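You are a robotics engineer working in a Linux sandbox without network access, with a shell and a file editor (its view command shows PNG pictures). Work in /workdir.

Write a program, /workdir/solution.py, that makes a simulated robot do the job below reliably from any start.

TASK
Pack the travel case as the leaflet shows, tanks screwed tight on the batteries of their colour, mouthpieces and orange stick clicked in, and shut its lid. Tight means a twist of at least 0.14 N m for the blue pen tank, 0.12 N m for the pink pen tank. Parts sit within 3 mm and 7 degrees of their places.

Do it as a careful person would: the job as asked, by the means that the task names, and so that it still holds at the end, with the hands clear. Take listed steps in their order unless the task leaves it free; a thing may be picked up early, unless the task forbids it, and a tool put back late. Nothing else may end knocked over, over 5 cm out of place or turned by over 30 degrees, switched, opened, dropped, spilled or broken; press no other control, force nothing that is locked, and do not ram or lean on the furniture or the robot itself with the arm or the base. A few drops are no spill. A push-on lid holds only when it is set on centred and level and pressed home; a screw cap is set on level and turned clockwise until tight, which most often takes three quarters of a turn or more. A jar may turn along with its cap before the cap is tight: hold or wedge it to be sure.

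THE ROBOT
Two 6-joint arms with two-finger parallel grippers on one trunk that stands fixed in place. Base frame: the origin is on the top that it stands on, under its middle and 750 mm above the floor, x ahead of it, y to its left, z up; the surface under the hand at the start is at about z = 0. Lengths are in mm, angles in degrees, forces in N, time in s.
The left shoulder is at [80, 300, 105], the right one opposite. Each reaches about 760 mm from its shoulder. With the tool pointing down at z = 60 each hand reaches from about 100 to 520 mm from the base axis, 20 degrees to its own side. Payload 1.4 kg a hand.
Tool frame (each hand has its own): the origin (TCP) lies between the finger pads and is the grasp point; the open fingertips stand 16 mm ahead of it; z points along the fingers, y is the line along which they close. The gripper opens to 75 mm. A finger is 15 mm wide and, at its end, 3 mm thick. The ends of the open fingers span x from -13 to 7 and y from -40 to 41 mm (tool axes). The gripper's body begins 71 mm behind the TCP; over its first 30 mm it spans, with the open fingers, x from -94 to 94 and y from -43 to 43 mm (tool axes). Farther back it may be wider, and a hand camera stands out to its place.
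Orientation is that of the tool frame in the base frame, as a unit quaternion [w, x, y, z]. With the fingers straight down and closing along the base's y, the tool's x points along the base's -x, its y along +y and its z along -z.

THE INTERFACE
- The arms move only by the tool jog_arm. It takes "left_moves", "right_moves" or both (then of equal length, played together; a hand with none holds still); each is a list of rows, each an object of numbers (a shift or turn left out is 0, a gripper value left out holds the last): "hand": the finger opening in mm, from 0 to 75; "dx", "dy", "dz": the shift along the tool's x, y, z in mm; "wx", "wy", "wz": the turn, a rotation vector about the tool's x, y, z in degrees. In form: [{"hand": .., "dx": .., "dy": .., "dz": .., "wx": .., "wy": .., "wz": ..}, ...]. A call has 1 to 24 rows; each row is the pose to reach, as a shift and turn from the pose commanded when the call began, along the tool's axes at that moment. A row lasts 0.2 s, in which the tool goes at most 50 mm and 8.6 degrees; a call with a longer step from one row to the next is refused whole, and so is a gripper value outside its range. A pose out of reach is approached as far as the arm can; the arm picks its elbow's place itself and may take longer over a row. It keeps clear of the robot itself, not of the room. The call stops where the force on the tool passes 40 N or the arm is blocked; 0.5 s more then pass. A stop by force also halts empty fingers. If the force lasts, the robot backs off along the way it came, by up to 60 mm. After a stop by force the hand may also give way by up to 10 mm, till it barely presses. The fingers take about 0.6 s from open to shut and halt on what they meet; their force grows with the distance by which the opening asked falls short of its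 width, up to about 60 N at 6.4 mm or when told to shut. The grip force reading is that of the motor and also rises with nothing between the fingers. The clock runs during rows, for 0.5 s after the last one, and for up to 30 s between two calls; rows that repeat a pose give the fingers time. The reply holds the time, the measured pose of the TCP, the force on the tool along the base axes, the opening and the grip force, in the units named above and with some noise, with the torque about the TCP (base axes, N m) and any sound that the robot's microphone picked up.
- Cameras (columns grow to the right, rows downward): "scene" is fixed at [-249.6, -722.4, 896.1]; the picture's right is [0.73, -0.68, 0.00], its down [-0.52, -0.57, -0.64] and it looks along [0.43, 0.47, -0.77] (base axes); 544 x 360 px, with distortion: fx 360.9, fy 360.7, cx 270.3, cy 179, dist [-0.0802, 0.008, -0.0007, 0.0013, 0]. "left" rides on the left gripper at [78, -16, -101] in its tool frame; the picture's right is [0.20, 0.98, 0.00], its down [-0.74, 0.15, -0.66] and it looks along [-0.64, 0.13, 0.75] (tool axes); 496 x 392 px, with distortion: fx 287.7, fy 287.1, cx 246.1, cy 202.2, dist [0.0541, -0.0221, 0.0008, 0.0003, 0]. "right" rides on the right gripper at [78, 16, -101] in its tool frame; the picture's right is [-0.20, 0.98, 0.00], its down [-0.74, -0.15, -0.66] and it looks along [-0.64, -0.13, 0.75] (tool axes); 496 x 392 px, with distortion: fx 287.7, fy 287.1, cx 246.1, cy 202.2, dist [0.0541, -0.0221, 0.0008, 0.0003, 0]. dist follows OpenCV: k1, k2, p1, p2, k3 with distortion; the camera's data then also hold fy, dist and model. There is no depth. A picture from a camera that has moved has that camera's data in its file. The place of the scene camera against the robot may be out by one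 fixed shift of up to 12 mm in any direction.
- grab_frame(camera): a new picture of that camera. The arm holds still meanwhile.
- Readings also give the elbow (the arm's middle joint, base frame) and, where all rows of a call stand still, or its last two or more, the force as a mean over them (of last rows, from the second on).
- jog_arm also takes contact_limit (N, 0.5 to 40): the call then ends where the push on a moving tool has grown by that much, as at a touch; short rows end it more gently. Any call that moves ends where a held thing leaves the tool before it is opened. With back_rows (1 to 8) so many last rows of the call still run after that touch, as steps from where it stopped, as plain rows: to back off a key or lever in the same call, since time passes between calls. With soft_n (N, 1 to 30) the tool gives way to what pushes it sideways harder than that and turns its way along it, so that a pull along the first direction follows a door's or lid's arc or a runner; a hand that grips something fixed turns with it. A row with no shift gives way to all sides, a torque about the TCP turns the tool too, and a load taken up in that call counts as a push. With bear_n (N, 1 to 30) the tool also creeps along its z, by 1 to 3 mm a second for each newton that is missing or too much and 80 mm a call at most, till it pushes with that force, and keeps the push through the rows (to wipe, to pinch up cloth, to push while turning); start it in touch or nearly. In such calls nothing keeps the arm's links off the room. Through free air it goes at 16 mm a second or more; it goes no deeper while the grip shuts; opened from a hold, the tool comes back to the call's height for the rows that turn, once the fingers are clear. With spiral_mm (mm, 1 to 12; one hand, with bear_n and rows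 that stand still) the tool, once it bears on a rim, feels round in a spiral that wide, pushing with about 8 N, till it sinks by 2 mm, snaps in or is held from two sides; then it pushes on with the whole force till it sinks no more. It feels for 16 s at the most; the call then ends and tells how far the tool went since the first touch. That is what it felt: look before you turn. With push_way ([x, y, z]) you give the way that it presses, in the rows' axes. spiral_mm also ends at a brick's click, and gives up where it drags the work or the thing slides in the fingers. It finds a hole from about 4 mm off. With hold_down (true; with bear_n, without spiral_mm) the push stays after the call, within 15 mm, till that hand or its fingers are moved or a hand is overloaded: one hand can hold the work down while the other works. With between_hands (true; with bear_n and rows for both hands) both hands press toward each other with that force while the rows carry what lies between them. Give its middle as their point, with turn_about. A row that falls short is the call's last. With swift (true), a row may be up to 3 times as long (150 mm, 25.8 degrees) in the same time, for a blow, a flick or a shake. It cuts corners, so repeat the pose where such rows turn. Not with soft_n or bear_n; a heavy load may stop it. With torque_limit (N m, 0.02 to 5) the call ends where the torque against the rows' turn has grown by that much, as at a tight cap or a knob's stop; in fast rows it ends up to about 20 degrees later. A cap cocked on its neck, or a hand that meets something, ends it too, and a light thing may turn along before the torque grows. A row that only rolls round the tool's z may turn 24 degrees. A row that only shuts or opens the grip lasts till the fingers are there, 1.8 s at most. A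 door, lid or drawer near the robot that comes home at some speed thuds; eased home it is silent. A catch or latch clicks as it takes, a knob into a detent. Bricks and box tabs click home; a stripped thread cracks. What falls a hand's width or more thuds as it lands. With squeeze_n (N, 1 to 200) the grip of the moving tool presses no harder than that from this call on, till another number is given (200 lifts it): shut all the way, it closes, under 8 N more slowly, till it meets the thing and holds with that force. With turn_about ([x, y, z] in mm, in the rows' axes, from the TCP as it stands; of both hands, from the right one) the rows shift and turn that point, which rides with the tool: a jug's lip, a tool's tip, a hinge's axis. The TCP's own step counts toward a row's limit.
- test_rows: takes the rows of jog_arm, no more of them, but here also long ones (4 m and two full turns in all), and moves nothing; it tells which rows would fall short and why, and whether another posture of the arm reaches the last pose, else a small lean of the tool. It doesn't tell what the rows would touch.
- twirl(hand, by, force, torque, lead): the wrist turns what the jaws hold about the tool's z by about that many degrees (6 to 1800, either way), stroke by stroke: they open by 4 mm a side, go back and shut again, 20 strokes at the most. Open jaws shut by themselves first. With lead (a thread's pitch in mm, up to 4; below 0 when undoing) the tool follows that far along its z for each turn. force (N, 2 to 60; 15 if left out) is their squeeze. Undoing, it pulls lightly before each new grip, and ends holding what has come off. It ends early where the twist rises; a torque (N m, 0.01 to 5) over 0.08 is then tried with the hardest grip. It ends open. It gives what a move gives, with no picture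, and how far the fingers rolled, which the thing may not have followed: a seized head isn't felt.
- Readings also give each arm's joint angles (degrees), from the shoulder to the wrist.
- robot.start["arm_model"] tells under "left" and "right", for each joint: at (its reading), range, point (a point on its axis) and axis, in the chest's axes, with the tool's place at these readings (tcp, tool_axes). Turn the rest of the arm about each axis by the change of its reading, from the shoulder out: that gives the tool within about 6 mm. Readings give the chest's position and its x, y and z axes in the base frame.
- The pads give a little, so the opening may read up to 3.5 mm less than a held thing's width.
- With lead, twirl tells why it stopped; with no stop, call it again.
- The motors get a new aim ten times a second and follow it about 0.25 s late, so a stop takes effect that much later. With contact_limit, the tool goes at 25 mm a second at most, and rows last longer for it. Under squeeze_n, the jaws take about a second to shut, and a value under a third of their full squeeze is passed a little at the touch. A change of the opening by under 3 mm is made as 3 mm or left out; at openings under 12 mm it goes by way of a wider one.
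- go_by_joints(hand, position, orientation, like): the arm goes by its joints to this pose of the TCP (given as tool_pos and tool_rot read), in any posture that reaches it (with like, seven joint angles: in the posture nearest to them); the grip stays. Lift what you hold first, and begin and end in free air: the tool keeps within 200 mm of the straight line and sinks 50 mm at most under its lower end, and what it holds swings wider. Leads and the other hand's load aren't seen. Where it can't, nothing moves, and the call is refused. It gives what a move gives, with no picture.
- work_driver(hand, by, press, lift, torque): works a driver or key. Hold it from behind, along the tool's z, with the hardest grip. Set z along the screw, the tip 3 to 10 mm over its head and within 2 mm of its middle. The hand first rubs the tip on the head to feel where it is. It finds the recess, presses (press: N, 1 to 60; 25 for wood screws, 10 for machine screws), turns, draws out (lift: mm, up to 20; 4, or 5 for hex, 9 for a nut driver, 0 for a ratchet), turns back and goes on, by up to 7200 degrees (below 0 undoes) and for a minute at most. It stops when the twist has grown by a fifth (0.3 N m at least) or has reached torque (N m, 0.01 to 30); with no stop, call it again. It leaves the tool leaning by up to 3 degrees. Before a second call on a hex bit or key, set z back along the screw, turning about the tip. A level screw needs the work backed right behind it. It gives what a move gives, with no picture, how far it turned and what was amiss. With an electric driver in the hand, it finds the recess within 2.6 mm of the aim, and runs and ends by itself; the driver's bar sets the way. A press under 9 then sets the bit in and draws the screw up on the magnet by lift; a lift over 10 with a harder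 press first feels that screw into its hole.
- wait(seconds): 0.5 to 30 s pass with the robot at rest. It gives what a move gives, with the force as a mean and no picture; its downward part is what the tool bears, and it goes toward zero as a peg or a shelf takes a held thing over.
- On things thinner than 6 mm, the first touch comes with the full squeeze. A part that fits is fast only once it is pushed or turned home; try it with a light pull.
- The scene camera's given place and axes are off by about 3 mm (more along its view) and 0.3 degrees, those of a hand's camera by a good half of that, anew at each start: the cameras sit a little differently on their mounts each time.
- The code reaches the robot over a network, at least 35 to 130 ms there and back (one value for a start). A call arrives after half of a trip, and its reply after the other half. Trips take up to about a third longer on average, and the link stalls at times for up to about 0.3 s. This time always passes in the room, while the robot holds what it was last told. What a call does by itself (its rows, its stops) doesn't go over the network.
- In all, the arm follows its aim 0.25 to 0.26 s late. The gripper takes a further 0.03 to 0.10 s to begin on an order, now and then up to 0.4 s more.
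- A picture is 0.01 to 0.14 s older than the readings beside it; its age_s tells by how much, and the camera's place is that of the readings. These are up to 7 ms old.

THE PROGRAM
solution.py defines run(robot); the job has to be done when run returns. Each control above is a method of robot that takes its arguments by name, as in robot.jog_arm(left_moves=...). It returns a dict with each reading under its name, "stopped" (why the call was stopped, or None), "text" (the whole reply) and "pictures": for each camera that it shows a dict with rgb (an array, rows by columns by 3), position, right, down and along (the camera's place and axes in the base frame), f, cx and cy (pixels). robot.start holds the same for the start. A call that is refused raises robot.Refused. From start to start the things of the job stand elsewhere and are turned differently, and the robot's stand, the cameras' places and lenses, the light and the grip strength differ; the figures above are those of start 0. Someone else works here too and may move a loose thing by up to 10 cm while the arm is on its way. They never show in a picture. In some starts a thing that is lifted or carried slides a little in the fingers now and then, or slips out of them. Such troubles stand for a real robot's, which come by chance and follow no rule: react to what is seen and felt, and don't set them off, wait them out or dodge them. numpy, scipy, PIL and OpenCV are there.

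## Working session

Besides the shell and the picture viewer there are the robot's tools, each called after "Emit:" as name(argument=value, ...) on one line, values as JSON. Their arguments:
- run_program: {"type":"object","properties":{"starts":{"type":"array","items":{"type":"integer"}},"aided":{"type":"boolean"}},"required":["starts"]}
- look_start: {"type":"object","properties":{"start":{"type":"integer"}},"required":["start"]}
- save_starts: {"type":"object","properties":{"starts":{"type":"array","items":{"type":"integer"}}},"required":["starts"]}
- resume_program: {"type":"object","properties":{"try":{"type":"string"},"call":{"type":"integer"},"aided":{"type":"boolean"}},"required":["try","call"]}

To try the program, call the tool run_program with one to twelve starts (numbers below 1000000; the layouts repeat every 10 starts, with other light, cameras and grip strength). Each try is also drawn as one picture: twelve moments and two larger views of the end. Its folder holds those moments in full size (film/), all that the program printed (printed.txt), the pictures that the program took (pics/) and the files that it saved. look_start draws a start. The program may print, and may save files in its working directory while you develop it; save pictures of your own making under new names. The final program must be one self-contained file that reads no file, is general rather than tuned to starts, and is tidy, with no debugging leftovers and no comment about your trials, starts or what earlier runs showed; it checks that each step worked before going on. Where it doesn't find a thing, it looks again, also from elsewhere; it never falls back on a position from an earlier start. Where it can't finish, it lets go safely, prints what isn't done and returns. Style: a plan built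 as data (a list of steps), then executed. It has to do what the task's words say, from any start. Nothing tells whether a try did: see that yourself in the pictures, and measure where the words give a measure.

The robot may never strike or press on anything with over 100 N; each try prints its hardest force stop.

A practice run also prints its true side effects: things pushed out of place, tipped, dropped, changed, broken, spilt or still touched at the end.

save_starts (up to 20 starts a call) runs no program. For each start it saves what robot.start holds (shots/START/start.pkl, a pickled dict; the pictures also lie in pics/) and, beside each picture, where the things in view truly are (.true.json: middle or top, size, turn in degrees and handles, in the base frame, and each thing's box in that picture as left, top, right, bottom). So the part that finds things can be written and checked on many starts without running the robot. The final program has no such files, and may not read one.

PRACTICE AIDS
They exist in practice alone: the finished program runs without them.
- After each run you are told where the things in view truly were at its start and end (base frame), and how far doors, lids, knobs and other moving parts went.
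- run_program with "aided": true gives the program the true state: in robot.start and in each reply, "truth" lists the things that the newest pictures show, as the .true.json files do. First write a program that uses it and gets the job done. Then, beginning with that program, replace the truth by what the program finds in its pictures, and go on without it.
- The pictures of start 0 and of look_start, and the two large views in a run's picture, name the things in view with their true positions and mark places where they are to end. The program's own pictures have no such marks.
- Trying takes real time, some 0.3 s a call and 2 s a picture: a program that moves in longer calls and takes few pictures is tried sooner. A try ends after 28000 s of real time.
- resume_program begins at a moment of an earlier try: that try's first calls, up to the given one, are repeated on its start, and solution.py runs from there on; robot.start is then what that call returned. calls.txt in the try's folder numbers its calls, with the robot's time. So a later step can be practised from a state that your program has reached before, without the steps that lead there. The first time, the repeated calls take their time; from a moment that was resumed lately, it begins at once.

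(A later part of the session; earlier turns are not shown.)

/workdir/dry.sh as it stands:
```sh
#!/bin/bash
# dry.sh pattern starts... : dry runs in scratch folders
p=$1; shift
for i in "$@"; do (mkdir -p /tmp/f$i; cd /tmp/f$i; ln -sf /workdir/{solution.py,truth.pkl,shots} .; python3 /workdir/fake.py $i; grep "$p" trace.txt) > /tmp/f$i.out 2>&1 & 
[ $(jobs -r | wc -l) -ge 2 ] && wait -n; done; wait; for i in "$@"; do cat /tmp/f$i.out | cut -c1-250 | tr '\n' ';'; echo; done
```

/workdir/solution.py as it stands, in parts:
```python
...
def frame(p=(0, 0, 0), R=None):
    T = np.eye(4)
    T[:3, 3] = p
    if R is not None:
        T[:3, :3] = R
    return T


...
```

```bash
cd /workdir && cp solution.py final_v44.py && md5sum solution.py && time ./dry.sh " again\|Trace" 1 7; cat /tmp/f1.out /tmp/f7.out | head
```

```text
7ec62d65f087a9dcf23a8bec2cfcfca8  solution.py
Traceback (most recent call last):;  File "/workdir/fake.py", line 75, in <module>;    f=Fake(i); t=time.time(); del TRACE[:]; LID[0]=112; run(f); print(spec,'cpu %.0f'%(time.time()-t),[' '.join(l.split()[2:])[:-3] for l in TRACE if ' lean ' in l and abs(float(l.split()[-1])-15*('mouth' in l))>1],[l.split(None,1)[1] for l in TRACE ;  File "/workdir/fake.py", line 8, in __init__;    s.start=pickle.load(open(f'shots/{i}/start.pkl','rb')); s.T={h:rdpose(s.start,h) for h in SIDE}; s.w={h:75. for h in SIDE}; s.t=0; s.n=0; s.p=0;                                                                   ^^^^^^;NameError: name 'rdpose' is not defined;
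Traceback (most recent call last):;  File "/workdir/fake.py", line 75, in <module>;    f=Fake(i); t=time.time(); del TRACE[:]; LID[0]=112; run(f); print(spec,'cpu %.0f'%(time.time()-t),[' '.join(l.split()[2:])[:-3] for l in TRACE if ' lean ' in l and abs(float(l.split()[-1])-15*('mouth' in l))>1],[l.split(None,1)[1] for l in TRACE ;  File "/workdir/fake.py", line 8, in __init__;    s.start=pickle.load(open(f'shots/{i}/start.pkl','rb')); s.T={h:rdpose(s.start,h) for h in SIDE}; s.w={h:75. for h in SIDE}; s.t=0; s.n=0; s.p=0;                                                                   ^^^^^^;NameError: name 'rdpose' is not defined;
Traceback (most recent call last):
  File "/workdir/fake.py", line 75, in <module>
    f=Fake(i); t=time.time(); del TRACE[:]; LID[0]=112; run(f); print(spec,'cpu %.0f'%(time.time()-t),[' '.join(l.split()[2:])[:-3] for l in TRACE if ' lean ' in l and abs(float(l.split()[-1])-15*('mouth' in l))>1],[l.split(None,1)[1] for l in TRACE if re.search(r'^\d+ (lid -?\d|tip)',l)])
  File "/workdir/fake.py", line 8, in __init__
    s.start=pickle.load(open(f'shots/{i}/start.pkl','rb')); s.T={h:rdpose(s.start,h) for h in SIDE}; s.w={h:75. for h in SIDE}; s.t=0; s.n=0; s.p=0
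                                                                   ^^^^^^
NameError: name 'rdpose' is not defined
Traceback (most recent call last):
  File "/workdir/fake.py", line 75, in <module>
    f=Fake(i); t=time.time(); del TRACE[:]; LID[0]=112; run(f); print(spec,'cpu %.0f'%(time.time()-t),[' '.join(l.split()[2:])[:-3] for l in TRACE if ' lean ' in l and abs(float(l.split()[-1])-15*('mouth' in l))>1],[l.split(None,1)[1] for l in TRACE if re.search(r'^\d+ (lid -?\d|tip)',l)])
real	0m0.850s
user	0m1.412s
sys	0m0.119s
```

```bash
cd /workdir && cat src/x_bot.py exp/e13.py; head -7 fake.py | cut -c1-200
```

```text
import pickle, time
np.set_printoptions(precision=2,suppress=True,linewidth=170)
def rdpose(r,h):
    q=r[h+'_tool_rot']; return frame(r[h+'_tool_pos'],Rotation.from_quat([q[1],q[2],q[3],q[0]]).as_matrix())
def rdq(r,h): return np.delete(np.array(r[h+'_joint angles']),2)
TRACE=[]; REC=[None]
def _fmt(a):
    if isinstance(a,(float,np.floating)): return '%.2f'%a
    if isinstance(a,(tuple,list,np.ndarray)): return '['+' '.join(_fmt(b) for b in a)+']'
    return str(a)
def trace(*a):
    TRACE.append('%d '%(len(REC[0].log) if REC[0] else 0)+' '.join(_fmt(b) for b in a))
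def snapshot(w):
    return dict(x=w.belief.x.copy(),P=w.belief.P.astype(np.float32),q=dict(w.q),opening=dict(w.opening),
                things={n:(getattr(t.parent,'name',t.parent),None if t.local is None else t.local.copy(),t.seat,t.untouched) for n,t in w.things.items()})
class Rec:
    def __init__(s,robot): s.r=robot; s.start=robot.start; s.log=[]; s.world=None; s.Refused=getattr(robot,'Refused',ValueError); REC[0]=s
    def __getattr__(s,name):
        def f(**k):
            r=getattr(s.r,name)(**k)
            s.log.append([name,k,r,snapshot(s.world) if name=='grab_frame' and s.world else None])
            odd=[(a,v) for a,v in r.items() if not a.startswith(('left_','right_','left j','right j','chest','clock','text','pictures','truth','taken','head pan','stop'+'s so','stopped in')) and v]
            if odd: trace('   !',name,odd)
            return r
        return f
    def save(s):
        pickle.dump(MOVES,open('moves.pkl','wb'))
        pickle.dump((s.start,s.log),open('log.pkl','wb')); open('trace.txt','w').write('\n'.join(TRACE)+'\n')
plain_run=run
def run(robot):
    rec=Rec(robot)
    try: experiment(rec)
    except Exception:
        import traceback; trace(traceback.format_exc()); print(' | '.join(l.strip() for l in TRACE[-1].split('\n') if l.strip().startswith('File')).replace('File "solution.py", ','')[-200:],TRACE[-1].strip().split('\n')[-1])
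    finally: rec.save()

def save_state(c,tag):
    w=c.world; S=snapshot(w); S['P']=w.belief.P.copy(); S['aims']={h:(a.aim,a.aim_doubt) for h,a in c.arms.items()}
    pickle.dump(S,open(f'state_{tag}.pkl','wb'))
def load_state(c,path):
    S=pickle.load(open(path,'rb')); w=c.world; w.belief.x,w.belief.P=S['x'],S['P'].astype(float)
    for n,(p,l,seat,u) in S['things'].items(): t=w.things[n]; t.parent,t.local,t.seat,t.untouched=w.things.get(p,p),l,seat,u
    for h,a in c.arms.items():
        if 'aims' in S: a.aim,a.aim_doubt=S['aims'][h]
    c.survey,survey=(lambda b:None),c.survey; c.look_round(); c.survey=survey

MOVES=[]
def _follow(self,poses,free=True,_f=Arm.follow,**o):
    q0=self.q; goal=self.reachable(poses[-1]); doubt=self.aim_doubt; r=_f(self,poses,free,**o)
    MOVES.append((len(REC[0].log),self.hand,len(poses),free,q0,goal,self.q,doubt)); return r
Arm.follow=_follow

RESUME=None
def experiment(robot):
    init,carry=Packer.__init__,Packer.carry_out; n=[-1]
    def __init__(c,robot):
        init(c,robot); robot.world=c.world
        if RESUME: load_state(c,RESUME[0])
    def carry_out(c,step):
        n[0]+=1
        if RESUME and n[0]<RESUME[1]: return True
        trace('=====',n[0],step.words); save_state(c,n[0]); return carry(c,step)
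    Packer.__init__,Packer.carry_out=__init__,carry_out
    try: plain_run(robot)
    finally: Packer.__init__,Packer.carry_out=init,carry
# dry run of solution.py: perfect arm; vision is stubbed with the truth
import re,pickle,sys,time,numpy as np
g={'__name__':'sol'}; exec(compile(open('solution.py').read(),'solution.py','exec'),g); globals().update({k:v for k,v in g.items() if not k.startswith('__')})
TR=pickle.load(open('truth.pkl','rb')); NM={'case':'case','pen parts holder':'stand','refill holder':'tray'}
class Fake:
    Refused=ValueError
    def __init__(s,i):
```

```bash
cd /workdir && mkdir -p /tmp/ff && cd /tmp/ff && ln -sf /workdir/{truth.pkl,shots} . && (cat /workdir/final_v44.py; cat <<'E'
TRACE=[]
def rdpose(r,h):
    q=r[h+'_tool_rot']; return frame(r[h+'_tool_pos'],Rotation.from_quat([q[1],q[2],q[3],q[0]]).as_matrix())
def rdq(r,h): return np.delete(np.array(r[h+'_joint angles']),2)
E
) > solution.py && (python3 /workdir/fake.py 1 & python3 /workdir/fake.py 7; wait); md5sum /workdir/solution.py
```

```text
7ec62d65f087a9dcf23a8bec2cfcfca8  /workdir/solution.pyTraceback (most recent call last):
  File "/workdir/fake.py", line 75, in <module>
    f=Fake(i); t=time.time(); del TRACE[:]; LID[0]=112; run(f); print(spec,'cpu %.0f'%(time.time()-t),[' '.join(l.split()[2:])[:-3] for l in TRACE if ' lean ' in l and abs(float(l.split()[-1])-15*('mouth' in l))>1],[l.split(None,1)[1] for l in TRACE if re.search(r'^\d+ (lid -?\d|tip)',l)])
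                                                        ~~~^^^
  File "solution.py", line 2265, in run
    if not packer.carry_out(step):
           ~~~~~~~~~~~~~~~~^^^^^^
  File "solution.py", line 2221, in carry_out
    step.action(self, *step.arguments)
    ~~~~~~~~~~~^^^^^^^^^^^^^^^^^^^^^^^
  File "solution.py", line 2022, in start_tank
    self.fetch(arm, tank, [BY_TANK], Hole(battery, shift(z=74), 2.7, turn=180))
    ~~~~~~~~~~^^^^^^^^^^^^^^^^^^^^^^^^^^^^^^^^^^^^^^^^^^^^^^^^^^^^^^^^^^^^^^^^^
  File "solution.py", line 1690, in fetch
    self.take(arm, part, grip)
    ~~~~~~~~~^^^^^^^^^^^^^^^^^
  File "solution.py", line 1664, in take
    self.close_on(arm, part, grip.width, grip.force)
    ~~~~~~~~~~~~~^^^^^^^^^^^^^^^^^^^^^^^^^^^^^^^^^^^
  File "/workdir/fake.py", line 45, in close_on
    def close_on(s,arm,part,width,force): REC[0].r.width=width-1; co(s,arm,part,width,force)
                                          ^^^
NameError: name 'REC' is not defined
Traceback (most recent call last):
  File "/workdir/fake.py", line 75, in <module>
    f=Fake(i); t=time.time(); del TRACE[:]; LID[0]=112; run(f); print(spec,'cpu %.0f'%(time.time()-t),[' '.join(l.split()[2:])[:-3] for l in TRACE if ' lean ' in l and abs(float(l.split()[-1])-15*('mouth' in l))>1],[l.split(None,1)[1] for l in TRACE if re.search(r'^\d+ (lid -?\d|tip)',l)])
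                                                        ~~~^^^
  File "solution.py", line 2265, in run
    if not packer.carry_out(step):
           ~~~~~~~~~~~~~~~~^^^^^^
  File "solution.py", line 2221, in carry_out
    step.action(self, *step.arguments)
    ~~~~~~~~~~~^^^^^^^^^^^^^^^^^^^^^^^
  File "solution.py", line 2022, in start_tank
    self.fetch(arm, tank, [BY_TANK], Hole(battery, shift(z=74), 2.7, turn=180))
    ~~~~~~~~~~^^^^^^^^^^^^^^^^^^^^^^^^^^^^^^^^^^^^^^^^^^^^^^^^^^^^^^^^^^^^^^^^^
  File "solution.py", line 1690, in fetch
    self.take(arm, part, grip)
    ~~~~~~~~~^^^^^^^^^^^^^^^^^
  File "solution.py", line 1664, in take
    self.close_on(arm, part, grip.width, grip.force)
    ~~~~~~~~~~~~~^^^^^^^^^^^^^^^^^^^^^^^^^^^^^^^^^^^
  File "/workdir/fake.py", line 45, in close_on
    def close_on(s,arm,part,width,force): REC[0].r.width=width-1; co(s,arm,part,width,force)
                                          ^^^
NameError: name 'REC' is not defined
```

```bash
cd /tmp/ff && cat >> solution.py <<'E'
class _R: pass
REC=[_R()]
_run=run
def run(robot):
    REC[0].r=robot; _run(robot)
E
(python3 /workdir/fake.py 1 & python3 /workdir/fake.py 7; wait) 2>&1 | cut -c1-200; md5sum /workdir/solution.py
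```

```text
The case is packed and shut.
7 cpu 39 [] []
The case is packed and shut.
1 cpu 45 [] []
7ec62d65f087a9dcf23a8bec2cfcfca8  /workdir/solution.py
```

Emit:
run_program(starts=[140,141,142,143,144,145,146,147,148,149])

```text
start 140: the program ran to its end; ended at 1292 s after 869 calls; force stops 0; side effects: none; picture: runs/045_start140/film.png
truly, at the start (base frame, mm): travel case middle [213.0, -240.0, 11.0], turned -87.0 degrees; blue pen battery middle [207.0, 108.0, 41.0], turned -92.0 degrees; pink pen battery middle [205.0, 58.0, 41.0], turned -92.0 degrees; white wall plug middle [192.0, -17.0, 27.0], turned 178.0 degrees; short car plug middle [132.0, -492.0, 21.0], turned -178.0 degrees; tobacco refill middle [231.0, -511.0, 27.0], turned -88.0 degrees; brass pen coil middle [179.0, -421.0, 18.0], turned -88.0 degrees; menthol refill middle [227.0, -420.0, 27.0], turned -88.0 degrees; brass pen coil middle [180.0, -467.0, 18.0], turned -88.0 degrees; vanilla refill middle [229.0, -465.0, 27.0], turned -88.0 degrees; brass pen coil middle [182.0, -513.0, 18.0], turned -88.0 degrees; cherry refill middle [233.0, -557.0, 27.0], turned -88.0 degrees; brass pen coil middle [184.0, -559.0, 18.0], turned -88.0 degrees; blue pen tank middle [158.0, 60.0, 31.0], turned -92.0 degrees; pink pen tank middle [160.0, 110.0, 31.0], turned -92.0 degrees; orange charging stick middle [117.0, -14.0, 29.0], turned 178.0 degrees
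truly, at the end (base frame, mm): travel case middle [213.0, -240.0, 11.0], turned -87.0 degrees; white wall plug middle [228.0, -162.0, 23.0], turned -45.0 degrees; orange charging stick middle [229.0, -194.0, 23.0], turned -26.0 degrees; blue staff t-shirt middle [234.0, 350.0, 41.0], its own corners (two of the hem, then the upper outer ends) [[232.0, 481.0, 4.0], [257.0, 331.0, 2.0], [127.0, 446.0, 1.0], [298.0, 434.0, 1.0]], the middle of its top edge [208.0, 220.0, 7.0], 13% lying open; travel case lid middle [213.0, -240.0, 48.0], turned to -0.0 degrees (shut 0.0, open 112.0); refill holder middle [182.0, -490.0, 7.0], turned -88.0 degrees; travel case leaflet middle [514.0, 103.0, 133.0], turned -94.0 degrees; green towel middle [513.0, -532.0, 22.0], its own corners [[531.0, -416.0, 1.0], [486.0, -510.0, 1.0], [531.0, -682.0, 1.0], [633.0, -566.0, 1.0]], 22% lying open; pen parts holder middle [159.0, 39.0, 10.0], turned -92.0 degrees
truly, parts that move: travel case lid turns from 0 (shut) to 112 (open) degrees: 112 at the start, -0 to 112 on the way, -0 at the end
The case is packed and shut.

start 141: the program ran to its end; ended at 1274 s after 856 calls; force stops 0; side effects: none; picture: runs/045_start141/film.png
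truly, at the start (base frame, mm): travel case middle [216.0, -208.0, 11.0], turned -93.0 degrees; blue pen battery middle [215.0, 110.0, 41.0], turned -90.0 degrees; pink pen battery middle [215.0, 60.0, 41.0], turned -90.0 degrees; white wall plug middle [205.0, -15.0, 27.0], turned -180.0 degrees; short car plug middle [119.0, -474.0, 21.0], turned 161.0 degrees; tobacco refill middle [204.0, -527.0, 27.0], turned -109.0 degrees; brass pen coil middle [158.0, -511.0, 18.0], turned -109.0 degrees; cherry refill middle [189.0, -571.0, 27.0], turned -109.0 degrees; brass pen coil middle [143.0, -555.0, 18.0], turned -109.0 degrees; blue pen tank middle [168.0, 60.0, 31.0], turned -90.0 degrees; black mouthpiece middle [120.0, 110.0, 24.0], turned -90.0 degrees; pink pen tank middle [168.0, 110.0, 31.0], turned -90.0 degrees; black mouthpiece middle [120.0, 60.0, 24.0], turned -90.0 degrees; orange charging stick middle [130.0, -15.0, 29.0], turned 180.0 degrees; travel case lid middle [352.0, -214.0, 88.0], turned to 112.0 degrees (shut 0.0, open 112.0); blue staff t-shirt middle [234.0, 350.0, 41.0], its own corners (two of the hem, then the upper outer ends) [[232.0, 481.0, 4.0], [257.0, 331.0, 2.0], [127.0, 446.0, 1.0], [298.0, 434.0, 1.0]], the middle of its top edge [208.0, 220.0, 7.0], 13% lying open
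truly, at the end (base frame, mm): travel case middle [216.0, -208.0, 11.0], turned -93.0 degrees; white wall plug middle [238.0, -132.0, 23.0], turned -51.0 degrees; orange charging stick middle [237.0, -164.0, 23.0], turned -107.0 degrees; blue staff t-shirt middle [234.0, 350.0, 41.0], its own corners (two of the hem, then the upper outer ends) [[232.0, 481.0, 4.0], [257.0, 331.0, 2.0], [127.0, 446.0, 1.0], [298.0, 434.0, 1.0]], the middle of its top edge [208.0, 220.0, 7.0], 13% lying open; travel case lid middle [216.0, -208.0, 48.0], turned to -0.0 degrees (shut 0.0, open 112.0); refill holder middle [166.0, -490.0, 7.0], turned -109.0 degrees; travel case leaflet middle [485.0, 68.0, 133.0], turned -78.0 degrees; green towel middle [513.0, -532.0, 22.0], its own corners [[531.0, -416.0, 1.0], [486.0, -510.0, 1.0], [531.0, -682.0, 1.0], [633.0, -566.0, 1.0]], 22% lying open; pen parts holder middle [170.0, 40.0, 10.0], turned -90.0 degrees
truly, parts that move: travel case lid turns from 0 (shut) to 112 (open) degrees: 112 at the start, -0 to 112 on the way, -0 at the end
The case is packed and shut.

start 142: the program ran to its end; ended at 1341 s after 881 calls; force stops 0; side effects: none; picture: runs/045_start142/film.png
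truly, at the start (base frame, mm): travel case middle [195.0, 41.0, 11.0], turned 97.0 degrees; blue pen battery middle [181.0, -315.0, 41.0], turned 96.0 degrees; pink pen battery middle [176.0, -266.0, 41.0], turned 96.0 degrees; white wall plug middle [177.0, -190.0, 27.0], turned 6.0 degrees; short car plug middle [279.0, 288.0, 21.0], turned -5.0 degrees; tobacco refill middle [183.0, 319.0, 27.0], turned 85.0 degrees; brass pen coil middle [224.0, 223.0, 18.0], turned 85.0 degrees; menthol refill middle [176.0, 227.0, 27.0], turned 85.0 degrees; brass pen coil middle [228.0, 269.0, 18.0], turned 85.0 degrees; vanilla refill middle [179.0, 273.0, 27.0], turned 85.0 degrees; brass pen coil middle [232.0, 315.0, 18.0], turned 85.0 degrees; cherry refill middle [187.0, 365.0, 27.0], turned 85.0 degrees; blue pen tank middle [222.0, -260.0, 31.0], turned 96.0 degrees; black mouthpiece middle [276.0, -305.0, 24.0], turned 96.0 degrees; pink pen tank middle [228.0, -310.0, 31.0], turned 96.0 degrees; black mouthpiece middle [270.0, -255.0, 24.0], turned 96.0 degrees
truly, at the end (base frame, mm): travel case middle [195.0, 41.0, 11.0], turned 97.0 degrees; refill holder middle [229.0, 292.0, 7.0], turned 85.0 degrees; pen parts holder middle [218.0, -241.0, 10.0], turned 96.0 degrees; blue staff t-shirt middle [166.0, -550.0, 41.0], its own corners (two of the hem, then the upper outer ends) [[168.0, -681.0, 4.0], [143.0, -531.0, 2.0], [273.0, -646.0, 1.0], [102.0, -634.0, 1.0]], the middle of its top edge [192.0, -420.0, 7.0], 13% lying open; travel case lid middle [196.0, 41.0, 48.0], turned to -0.0 degrees (shut 0.0, open 112.0)
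truly, parts that move: travel case lid turns from 0 (shut) to 112 (open) degrees: 112 at the start, -0 to 112 on the way, -0 at the end
The case is packed and shut.

start 143: the program ran to its end; ended at 1253 s after 820 calls; force stops 0; side effects: none; picture: runs/045_start143/film.png
truly, at the start (base frame, mm): travel case middle [201.0, -232.0, 11.0], turned -89.0 degrees; blue pen battery middle [231.0, 102.0, 41.0], turned -100.0 degrees; pink pen battery middle [222.0, 52.0, 41.0], turned -100.0 degrees; white wall plug middle [199.0, -19.0, 27.0], turned 170.0 degrees; short car plug middle [164.0, -499.0, 21.0], turned 180.0 degrees; tobacco refill middle [262.0, -523.0, 27.0], turned -90.0 degrees; brass pen coil middle [214.0, -431.0, 18.0], turned -90.0 degrees; menthol refill middle [263.0, -431.0, 27.0], turned -90.0 degrees; brass pen coil middle [213.0, -477.0, 18.0], turned -90.0 degrees; vanilla refill middle [262.0, -477.0, 27.0], turned -90.0 degrees; brass pen coil middle [213.0, -523.0, 18.0], turned -90.0 degrees; cherry refill middle [262.0, -569.0, 27.0], turned -90.0 degrees; brass pen coil middle [213.0, -569.0, 18.0], turned -90.0 degrees; blue pen tank middle [176.0, 61.0, 31.0], turned -100.0 degrees; pink pen tank middle [185.0, 110.0, 31.0], turned -100.0 degrees; orange charging stick middle [125.0, -6.0, 29.0], turned 170.0 degrees
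truly, at the end (base frame, mm): travel case middle [201.0, -232.0, 11.0], turned -89.0 degrees; white wall plug middle [218.0, -155.0, 23.0], turned -48.0 degrees; orange charging stick middle [219.0, -187.0, 23.0], turned -17.0 degrees; blue staff t-shirt middle [234.0, 350.0, 41.0], its own corners (two of the hem, then the upper outer ends) [[232.0, 481.0, 4.0], [257.0, 331.0, 2.0], [127.0, 446.0, 1.0], [298.0, 434.0, 1.0]], the middle of its top edge [208.0, 220.0, 7.0], 13% lying open; travel case lid middle [201.0, -232.0, 48.0], turned to -0.0 degrees (shut 0.0, open 112.0); refill holder middle [214.0, -500.0, 7.0], turned -90.0 degrees; travel case leaflet middle [451.0, 146.0, 133.0], turned -88.0 degrees; green towel middle [513.0, -532.0, 22.0], its own corners [[531.0, -416.0, 1.0], [486.0, -510.0, 1.0], [531.0, -682.0, 1.0], [633.0, -566.0, 1.0]], 22% lying open; pen parts holder middle [175.0, 41.0, 10.0], turned -101.0 degrees
truly, parts that move: travel case lid turns from 0 (shut) to 112 (open) degrees: 112 at the start, -0 to 112 on the way, -0 at the end
The case is packed and shut.

start 144: the program ran to its end; ended at 1282 s after 830 calls; force stops 0; side effects: none; picture: runs/045_start144/film.png
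truly, at the start (base frame, mm): travel case middle [219.0, -231.0, 11.0], turned -90.0 degrees; blue pen battery middle [219.0, 120.0, 41.0], turned -84.0 degrees; pink pen battery middle [225.0, 70.0, 41.0], turned -84.0 degrees; white wall plug middle [223.0, -5.0, 27.0], turned -174.0 degrees; short car plug middle [132.0, -475.0, 21.0], turned 174.0 degrees; tobacco refill middle [227.0, -509.0, 27.0], turned -96.0 degrees; brass pen coil middle [189.0, -412.0, 18.0], turned -96.0 degrees; menthol refill middle [237.0, -417.0, 27.0], turned -96.0 degrees; brass pen coil middle [184.0, -458.0, 18.0], turned -96.0 degrees; vanilla refill middle [232.0, -463.0, 27.0], turned -96.0 degrees; brass pen coil middle [179.0, -503.0, 18.0], turned -96.0 degrees; cherry refill middle [222.0, -554.0, 27.0], turned -96.0 degrees; brass pen coil middle [174.0, -549.0, 18.0], turned -96.0 degrees; blue pen tank middle [178.0, 65.0, 31.0], turned -84.0 degrees; black mouthpiece middle [125.0, 109.0, 24.0], turned -84.0 degrees; pink pen tank middle [172.0, 115.0, 31.0], turned -84.0 degrees
truly, at the end (base frame, mm): travel case middle [219.0, -231.0, 11.0], turned -90.0 degrees; white wall plug middle [237.0, -154.0, 23.0], turned -49.0 degrees; orange charging stick middle [237.0, -186.0, 23.0], turned -32.0 degrees; blue staff t-shirt middle [234.0, 350.0, 41.0], its own corners (two of the hem, then the upper outer ends) [[232.0, 481.0, 4.0], [257.0, 331.0, 2.0], [127.0, 446.0, 1.0], [298.0, 434.0, 1.0]], the middle of its top edge [208.0, 220.0, 7.0], 13% lying open; travel case lid middle [219.0, -231.0, 48.0], turned to -0.0 degrees (shut 0.0, open 112.0); refill holder middle [182.0, -481.0, 7.0], turned -96.0 degrees; green towel middle [513.0, -532.0, 22.0],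 its own corners [[531.0, -416.0, 1.0], [486.0, -510.0, 1.0], [531.0, -682.0, 1.0], [633.0, -566.0, 1.0]], 22% lying open; travel case leaflet middle [511.0, 41.0, 133.0], turned -93.0 degrees; pen parts holder middle [182.0, 45.0, 10.0], turned -84.0 degrees
truly, parts that move: travel case lid turns from 0 (shut) to 112 (open) degrees: -0 at the start, -0 to -0 on the way, -0 at the end
The case is packed and shut.

start 145: the program ran to its end; ended at 1305 s after 856 calls; force stops 0; side effects: none; picture: runs/045_start145/film.png
truly, at the start (base frame, mm): travel case middle [216.0, -238.0, 11.0], turned -97.0 degrees; blue pen battery middle [201.0, 110.0, 41.0], turned -91.0 degrees; pink pen battery middle [200.0, 60.0, 41.0], turned -91.0 degrees; white wall plug middle [188.0, -15.0, 27.0], turned 179.0 degrees; short car plug middle [165.0, -485.0, 21.0], turned -178.0 degrees; tobacco refill middle [263.0, -506.0, 27.0], turned -88.0 degrees; brass pen coil middle [212.0, -415.0, 18.0], turned -88.0 degrees; menthol refill middle [261.0, -414.0, 27.0], turned -88.0 degrees; brass pen coil middle [213.0, -461.0, 18.0], turned -88.0 degrees; vanilla refill middle [262.0, -460.0, 27.0], turned -88.0 degrees; brass pen coil middle [214.0, -507.0, 18.0], turned -88.0 degrees; cherry refill middle [265.0, -552.0, 27.0], turned -88.0 degrees; brass pen coil middle [216.0, -553.0, 18.0], turned -88.0 degrees; blue pen tank middle [153.0, 61.0, 31.0], turned -91.0 degrees; black mouthpiece middle [106.0, 112.0, 24.0], turned -91.0 degrees; pink pen tank middle [154.0, 111.0, 31.0], turned -91.0 degrees
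truly, at the end (base frame, mm): travel case middle [216.0, -238.0, 11.0], turned -97.0 degrees; white wall plug middle [243.0, -164.0, 23.0], turned -56.0 degrees; orange charging stick middle [240.0, -196.0, 23.0], turned -99.0 degrees; blue staff t-shirt middle [234.0, 350.0, 41.0], its own corners (two of the hem, then the upper outer ends) [[232.0, 481.0, 4.0], [257.0, 331.0, 2.0], [127.0, 446.0, 1.0], [298.0, 434.0, 1.0]], the middle of its top edge [208.0, 220.0, 7.0], 13% lying open; travel case lid middle [216.0, -238.0, 48.0], turned to -0.0 degrees (shut 0.0, open 112.0); refill holder middle [215.0, -484.0, 7.0], turned -88.0 degrees; green towel middle [513.0, -532.0, 22.0], its own corners [[531.0, -416.0, 1.0], [486.0, -510.0, 1.0], [531.0, -682.0, 1.0], [633.0, -566.0, 1.0]], 22% lying open; travel case leaflet middle [483.0, 61.0, 133.0], turned -83.0 degrees; pen parts holder middle [155.0, 41.0, 10.0], turned -91.0 degrees
truly, parts that move: travel case lid turns from 0 (shut) to 112 (open) degrees: -0 at the start, -0 to -0 on the way, -0 at the end
The case is packed and shut.

start 146: the program ran to its end; ended at 1352 s after 892 calls; force stops 0; side effects: none; picture: runs/045_start146/film.png
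truly, at the start (base frame, mm): travel case middle [211.0, -202.0, 11.0], turned -83.0 degrees; blue pen battery middle [215.0, 110.0, 41.0], turned -90.0 degrees; pink pen battery middle [215.0, 60.0, 41.0], turned -90.0 degrees; white wall plug middle [205.0, -15.0, 27.0], turned -180.0 degrees; short car plug middle [151.0, -475.0, 21.0], turned 170.0 degrees; tobacco refill middle [244.0, -515.0, 27.0], turned -100.0 degrees; brass pen coil middle [212.0, -416.0, 18.0], turned -100.0 degrees; menthol refill middle [260.0, -424.0, 27.0], turned -100.0 degrees; brass pen coil middle [204.0, -461.0, 18.0], turned -100.0 degrees; vanilla refill middle [252.0, -470.0, 27.0], turned -100.0 degrees; brass pen coil middle [196.0, -507.0, 18.0], turned -100.0 degrees; cherry refill middle [236.0, -560.0, 27.0], turned -100.0 degrees; brass pen coil middle [188.0, -552.0, 18.0], turned -100.0 degrees; blue pen tank middle [168.0, 60.0, 31.0], turned -90.0 degrees; pink pen tank middle [168.0, 110.0, 31.0], turned -90.0 degrees; orange charging stick middle [130.0, -15.0, 29.0], turned 180.0 degrees
truly, at the end (base frame, mm): travel case middle [212.0, -202.0, 11.0], turned -83.0 degrees; white wall plug middle [221.0, -124.0, 23.0], turned -43.0 degrees; orange charging stick middle [225.0, -156.0, 23.0], turned -6.0 degrees; blue staff t-shirt middle [234.0, 350.0, 41.0], its own corners (two of the hem, then the upper outer ends) [[232.0, 481.0, 4.0], [257.0, 331.0, 2.0], [127.0, 446.0, 1.0], [298.0, 434.0, 1.0]], the middle of its top edge [208.0, 220.0, 7.0], 13% lying open; travel case lid middle [211.0, -202.0, 48.0], turned to -0.0 degrees (shut 0.0, open 112.0); refill holder middle [201.0, -484.0, 7.0], turned -100.0 degrees; travel case leaflet middle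 [480.0, 131.0, 133.0], turned -87.0 degrees; green towel middle [513.0, -532.0, 22.0], its own corners [[531.0, -416.0, 1.0], [486.0, -510.0, 1.0], [531.0, -682.0, 1.0], [633.0, -566.0, 1.0]], 22% lying open; pen parts holder middle [170.0, 40.0, 10.0], turned -90.0 degrees
truly, parts that move: travel case lid turns from 0 (shut) to 112 (open) degrees: 112 at the start, -0 to 112 on the way, -0 at the end
The case is packed and shut.

start 147: the program ran to its end; ended at 1287 s after 855 calls; force stops 0; side effects: none; picture: runs/045_start147/film.png
truly, at the start (base frame, mm): travel case middle [201.0, -70.0, 11.0], turned 86.0 degrees; blue pen battery middle [182.0, -415.0, 41.0], turned 88.0 degrees; pink pen battery middle [184.0, -365.0, 41.0], turned 88.0 degrees; white wall plug middle [197.0, -290.0, 27.0], turned -2.0 degrees; short car plug middle [272.0, 196.0, 21.0], turned 3.0 degrees; tobacco refill middle [173.0, 214.0, 27.0], turned 93.0 degrees; brass pen coil middle [227.0, 125.0, 18.0], turned 93.0 degrees; menthol refill middle [178.0, 122.0, 27.0], turned 93.0 degrees; brass pen coil middle [225.0, 171.0, 18.0], turned 93.0 degrees; vanilla refill middle [176.0, 168.0, 27.0], turned 93.0 degrees; cherry refill middle [171.0, 260.0, 27.0], turned 93.0 degrees; blue pen tank middle [231.0, -366.0, 31.0], turned 88.0 degrees; pink pen tank middle [229.0, -416.0, 31.0], turned 88.0 degrees; black mouthpiece middle [279.0, -368.0, 24.0], turned 88.0 degrees; orange charging stick middle [272.0, -293.0, 29.0], turned -2.0 degrees; pen parts holder middle [230.0, -346.0, 10.0], turned 88.0 degrees
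truly, at the end (base frame, mm): travel case middle [201.0, -70.0, 11.0], turned 86.0 degrees; pen parts holder middle [230.0, -346.0, 10.0], turned 88.0 degrees; refill holder middle [223.0, 194.0, 7.0], turned 93.0 degrees; travel case lid middle [201.0, -70.0, 48.0], turned to -0.0 degrees (shut 0.0, open 112.0); blue staff t-shirt middle [166.0, -650.0, 41.0], its own corners (two of the hem, then the upper outer ends) [[168.0, -781.0, 4.0], [143.0, -631.0, 2.0], [273.0, -746.0, 1.0], [102.0, -734.0, 1.0]], the middle of its top edge [192.0, -520.0, 7.0], 13% lying open; travel case leaflet middle [-139.0, -375.0, 133.0], turned 93.0 degrees
truly, parts that move: travel case lid turns from 0 (shut) to 112 (open) degrees: 112 at the start, -0 to 112 on the way, -0 at the end
The case is packed and shut.

start 148: the program ran to its end; ended at 1312 s after 877 calls; force stops 0; side effects: none; picture: runs/045_start148/film.png
truly, at the start (base frame, mm): travel case middle [216.0, -203.0, 11.0], turned -97.0 degrees; blue pen battery middle [212.0, 111.0, 41.0], turned -95.0 degrees; pink pen battery middle [208.0, 61.0, 41.0], turned -95.0 degrees; white wall plug middle [192.0, -13.0, 27.0], turned 175.0 degrees; short car plug middle [163.0, -484.0, 21.0], turned 179.0 degrees; tobacco refill middle [261.0, -508.0, 27.0], turned -91.0 degrees; brass pen coil middle [213.0, -416.0, 18.0], turned -91.0 degrees; menthol refill middle [262.0, -416.0, 27.0], turned -91.0 degrees; brass pen coil middle [213.0, -462.0, 18.0], turned -91.0 degrees; vanilla refill middle [262.0, -462.0, 27.0], turned -91.0 degrees; brass pen coil middle [212.0, -508.0, 18.0], turned -91.0 degrees; cherry refill middle [261.0, -554.0, 27.0], turned -91.0 degrees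; brass pen coil middle [212.0, -554.0, 18.0], turned -91.0 degrees; blue pen tank middle [161.0, 65.0, 31.0], turned -95.0 degrees; pink pen tank middle [165.0, 115.0, 31.0], turned -95.0 degrees; orange charging stick middle [117.0, -7.0, 29.0], turned 175.0 degrees
truly, at the end (base frame, mm): travel case middle [216.0, -203.0, 11.0], turned -97.0 degrees; white wall plug middle [244.0, -128.0, 23.0], turned -55.0 degrees; orange charging stick middle [240.0, -160.0, 23.0], turned 29.0 degrees; blue staff t-shirt middle [234.0, 350.0, 41.0], its own corners (two of the hem, then the upper outer ends) [[232.0, 481.0, 4.0], [257.0, 331.0, 2.0], [127.0, 446.0, 1.0], [298.0, 434.0, 1.0]], the middle of its top edge [208.0, 220.0, 7.0], 13% lying open; travel case lid middle [216.0, -202.0, 48.0], turned to -0.0 degrees (shut 0.0, open 112.0); refill holder middle [213.0, -485.0, 7.0], turned -91.0 degrees; travel case leaflet middle [498.0, 154.0, 133.0], turned -95.0 degrees; green towel middle [513.0, -532.0, 22.0], its own corners [[531.0, -416.0, 1.0], [486.0, -510.0, 1.0], [531.0, -682.0, 1.0], [633.0, -566.0, 1.0]], 22% lying open; pen parts holder middle [162.0, 45.0, 10.0], turned -95.0 degrees
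truly, parts that move: travel case lid turns from 0 (shut) to 112 (open) degrees: 112 at the start, -0 to 112 on the way, -0 at the end
The case is packed and shut.

start 149: the program ran to its end; ended at 1300 s after 853 calls; force stops 0; side effects: none; picture: runs/045_start149/film.png
truly, at the start (base frame, mm): travel case middle [212.0, -239.0, 11.0], turned -93.0 degrees; blue pen battery middle [217.0, 118.0, 41.0], turned -87.0 degrees; pink pen battery middle [220.0, 68.0, 41.0], turned -87.0 degrees; white wall plug middle [213.0, -8.0, 27.0], turned -177.0 degrees; short car plug middle [128.0, -509.0, 21.0], turned -172.0 degrees; tobacco refill middle [229.0, -519.0, 27.0], turned -82.0 degrees; brass pen coil middle [168.0, -434.0, 18.0], turned -82.0 degrees; menthol refill middle [216.0, -428.0, 27.0], turned -82.0 degrees; brass pen coil middle [174.0, -480.0, 18.0], turned -82.0 degrees; vanilla refill middle [222.0, -473.0, 27.0], turned -82.0 degrees; brass pen coil middle [180.0, -526.0, 18.0], turned -82.0 degrees; cherry refill middle [235.0, -565.0, 27.0], turned -82.0 degrees; brass pen coil middle [186.0, -571.0, 18.0], turned -82.0 degrees; blue pen tank middle [173.0, 65.0, 31.0], turned -87.0 degrees; black mouthpiece middle [122.0, 113.0, 24.0], turned -87.0 degrees; pink pen tank middle [170.0, 115.0, 31.0], turned -87.0 degrees
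truly, at the end (base frame, mm): travel case middle [212.0, -239.0, 11.0], turned -93.0 degrees; white wall plug middle [234.0, -163.0, 23.0], turned -52.0 degrees; orange charging stick middle [233.0, -195.0, 23.0], turned -122.0 degrees; blue staff t-shirt middle [234.0, 350.0, 41.0], its own corners (two of the hem, then the upper outer ends) [[232.0, 481.0, 4.0], [257.0, 331.0, 2.0], [127.0, 446.0, 1.0], [298.0, 434.0, 1.0]], the middle of its top edge [208.0, 220.0, 7.0], 13% lying open; travel case lid middle [212.0, -239.0, 48.0], turned to -0.0 degrees (shut 0.0, open 112.0); refill holder middle [178.0, -503.0, 7.0], turned -82.0 degrees; green towel middle [513.0, -532.0, 22.0], its own corners [[531.0, -416.0, 1.0], [486.0, -510.0, 1.0], [531.0, -682.0, 1.0], [633.0, -566.0, 1.0]], 22% lying open; travel case leaflet middle [465.0, 88.0, 133.0], turned -97.0 degrees; pen parts holder middle [176.0, 45.0, 10.0], turned -87.0 degrees
truly, parts that move: travel case lid turns from 0 (shut) to 112 (open) degrees: -0 at the start, -0 to -0 on the way, -0 at the end
The case is packed and shut.
```

```bash
cd /workdir; ls runs/045_start144 runs/045_start144/film; ls runs/045_start144/pics | wc -l; ls runs/045_start144/pics | tail -12; tail -20 runs/045_start144/calls.txt | cut -c1-200
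```

```text
runs/045_start144:
calls.txt
film
film.png
pics
printed.txt
solution.py

runs/045_start144/film:
00_0s.png
01_30s.png
02_75s.png
03_136s.png
04_196s.png
05_312s.png
06_430s.png
07_629s.png
08_742s.png
09_924s.png
10_1090s.png
11_1282s.png
380
851_right.json
851_right.png
853_right.json
853_right.png
868_right.json
868_right.png
881_right.json
881_right.png
883_right.json
883_right.png
887_right.json
887_right.png
811 1223.7 s grab_frame
812 1227.5 s jog_arm
813 1232.9 s jog_arm
814 1235.3 s jog_arm
815 1240.8 s jog_arm
816 1246.1 s jog_arm
817 1247.3 s jog_arm
818 1250.9 s jog_arm
819 1251.7 s jog_arm
820 1252.9 s jog_arm
821 1258.6 s jog_arm
822 1260.3 s jog_arm
823 1264.2 s jog_arm
824 1264.2 s grab_frame
825 1266.8 s jog_arm
826 1266.9 s grab_frame
827 1272.9 s jog_arm
828 1276.1 s jog_arm
829 1276.2 s grab_frame
830 1281.8 s jog_arm
```

View /workdir/runs/045_start144/film.png

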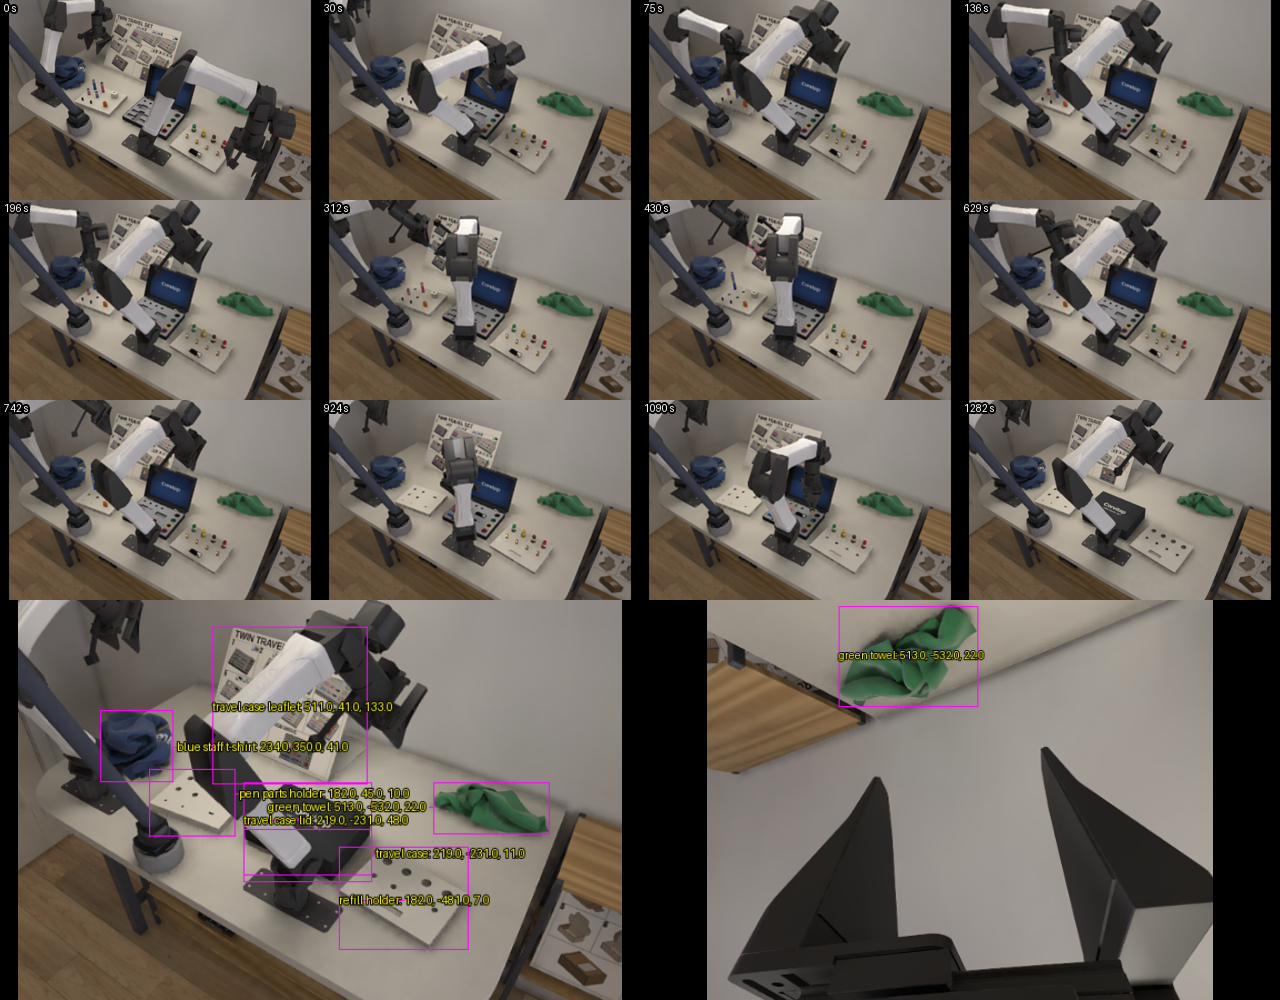

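```bash
cd /workdir && cat > lastpics.py <<'E'
"""lastpics.py RUN back out: montage of the picture so many before the end in each try."""
import sys,glob,cv2,numpy as np
run,back,out=sys.argv[1],int(sys.argv[2]),sys.argv[3]
ims=[]
for d in sorted(glob.glob(f'runs/{run}_start*')):
    ps=sorted(glob.glob(d+'/pics/*.png'),key=lambda p:int(p.split('/')[-1].split('_')[0]))
    im=cv2.imread(ps[-back]); cv2.putText(im,d.split('start')[-1]+' '+ps[-back].split('/')[-1],(5,18),0,.6,(0,255,255),2); ims.append(im[:392,:496])
while len(ims)%4: ims.append(0*ims[0])
cv2.imwrite(out,np.vstack([np.hstack(ims[i:i+4]) for i in range(0,len(ims),4)]))
E
python3 lastpics.py 045 4 v045a.png; python3 lastpics.py 045 2 v045b.png; cat runs/045_start*/printed.txt | sort | uniq -c
```

```text
     10 The case is packed and shut.
```

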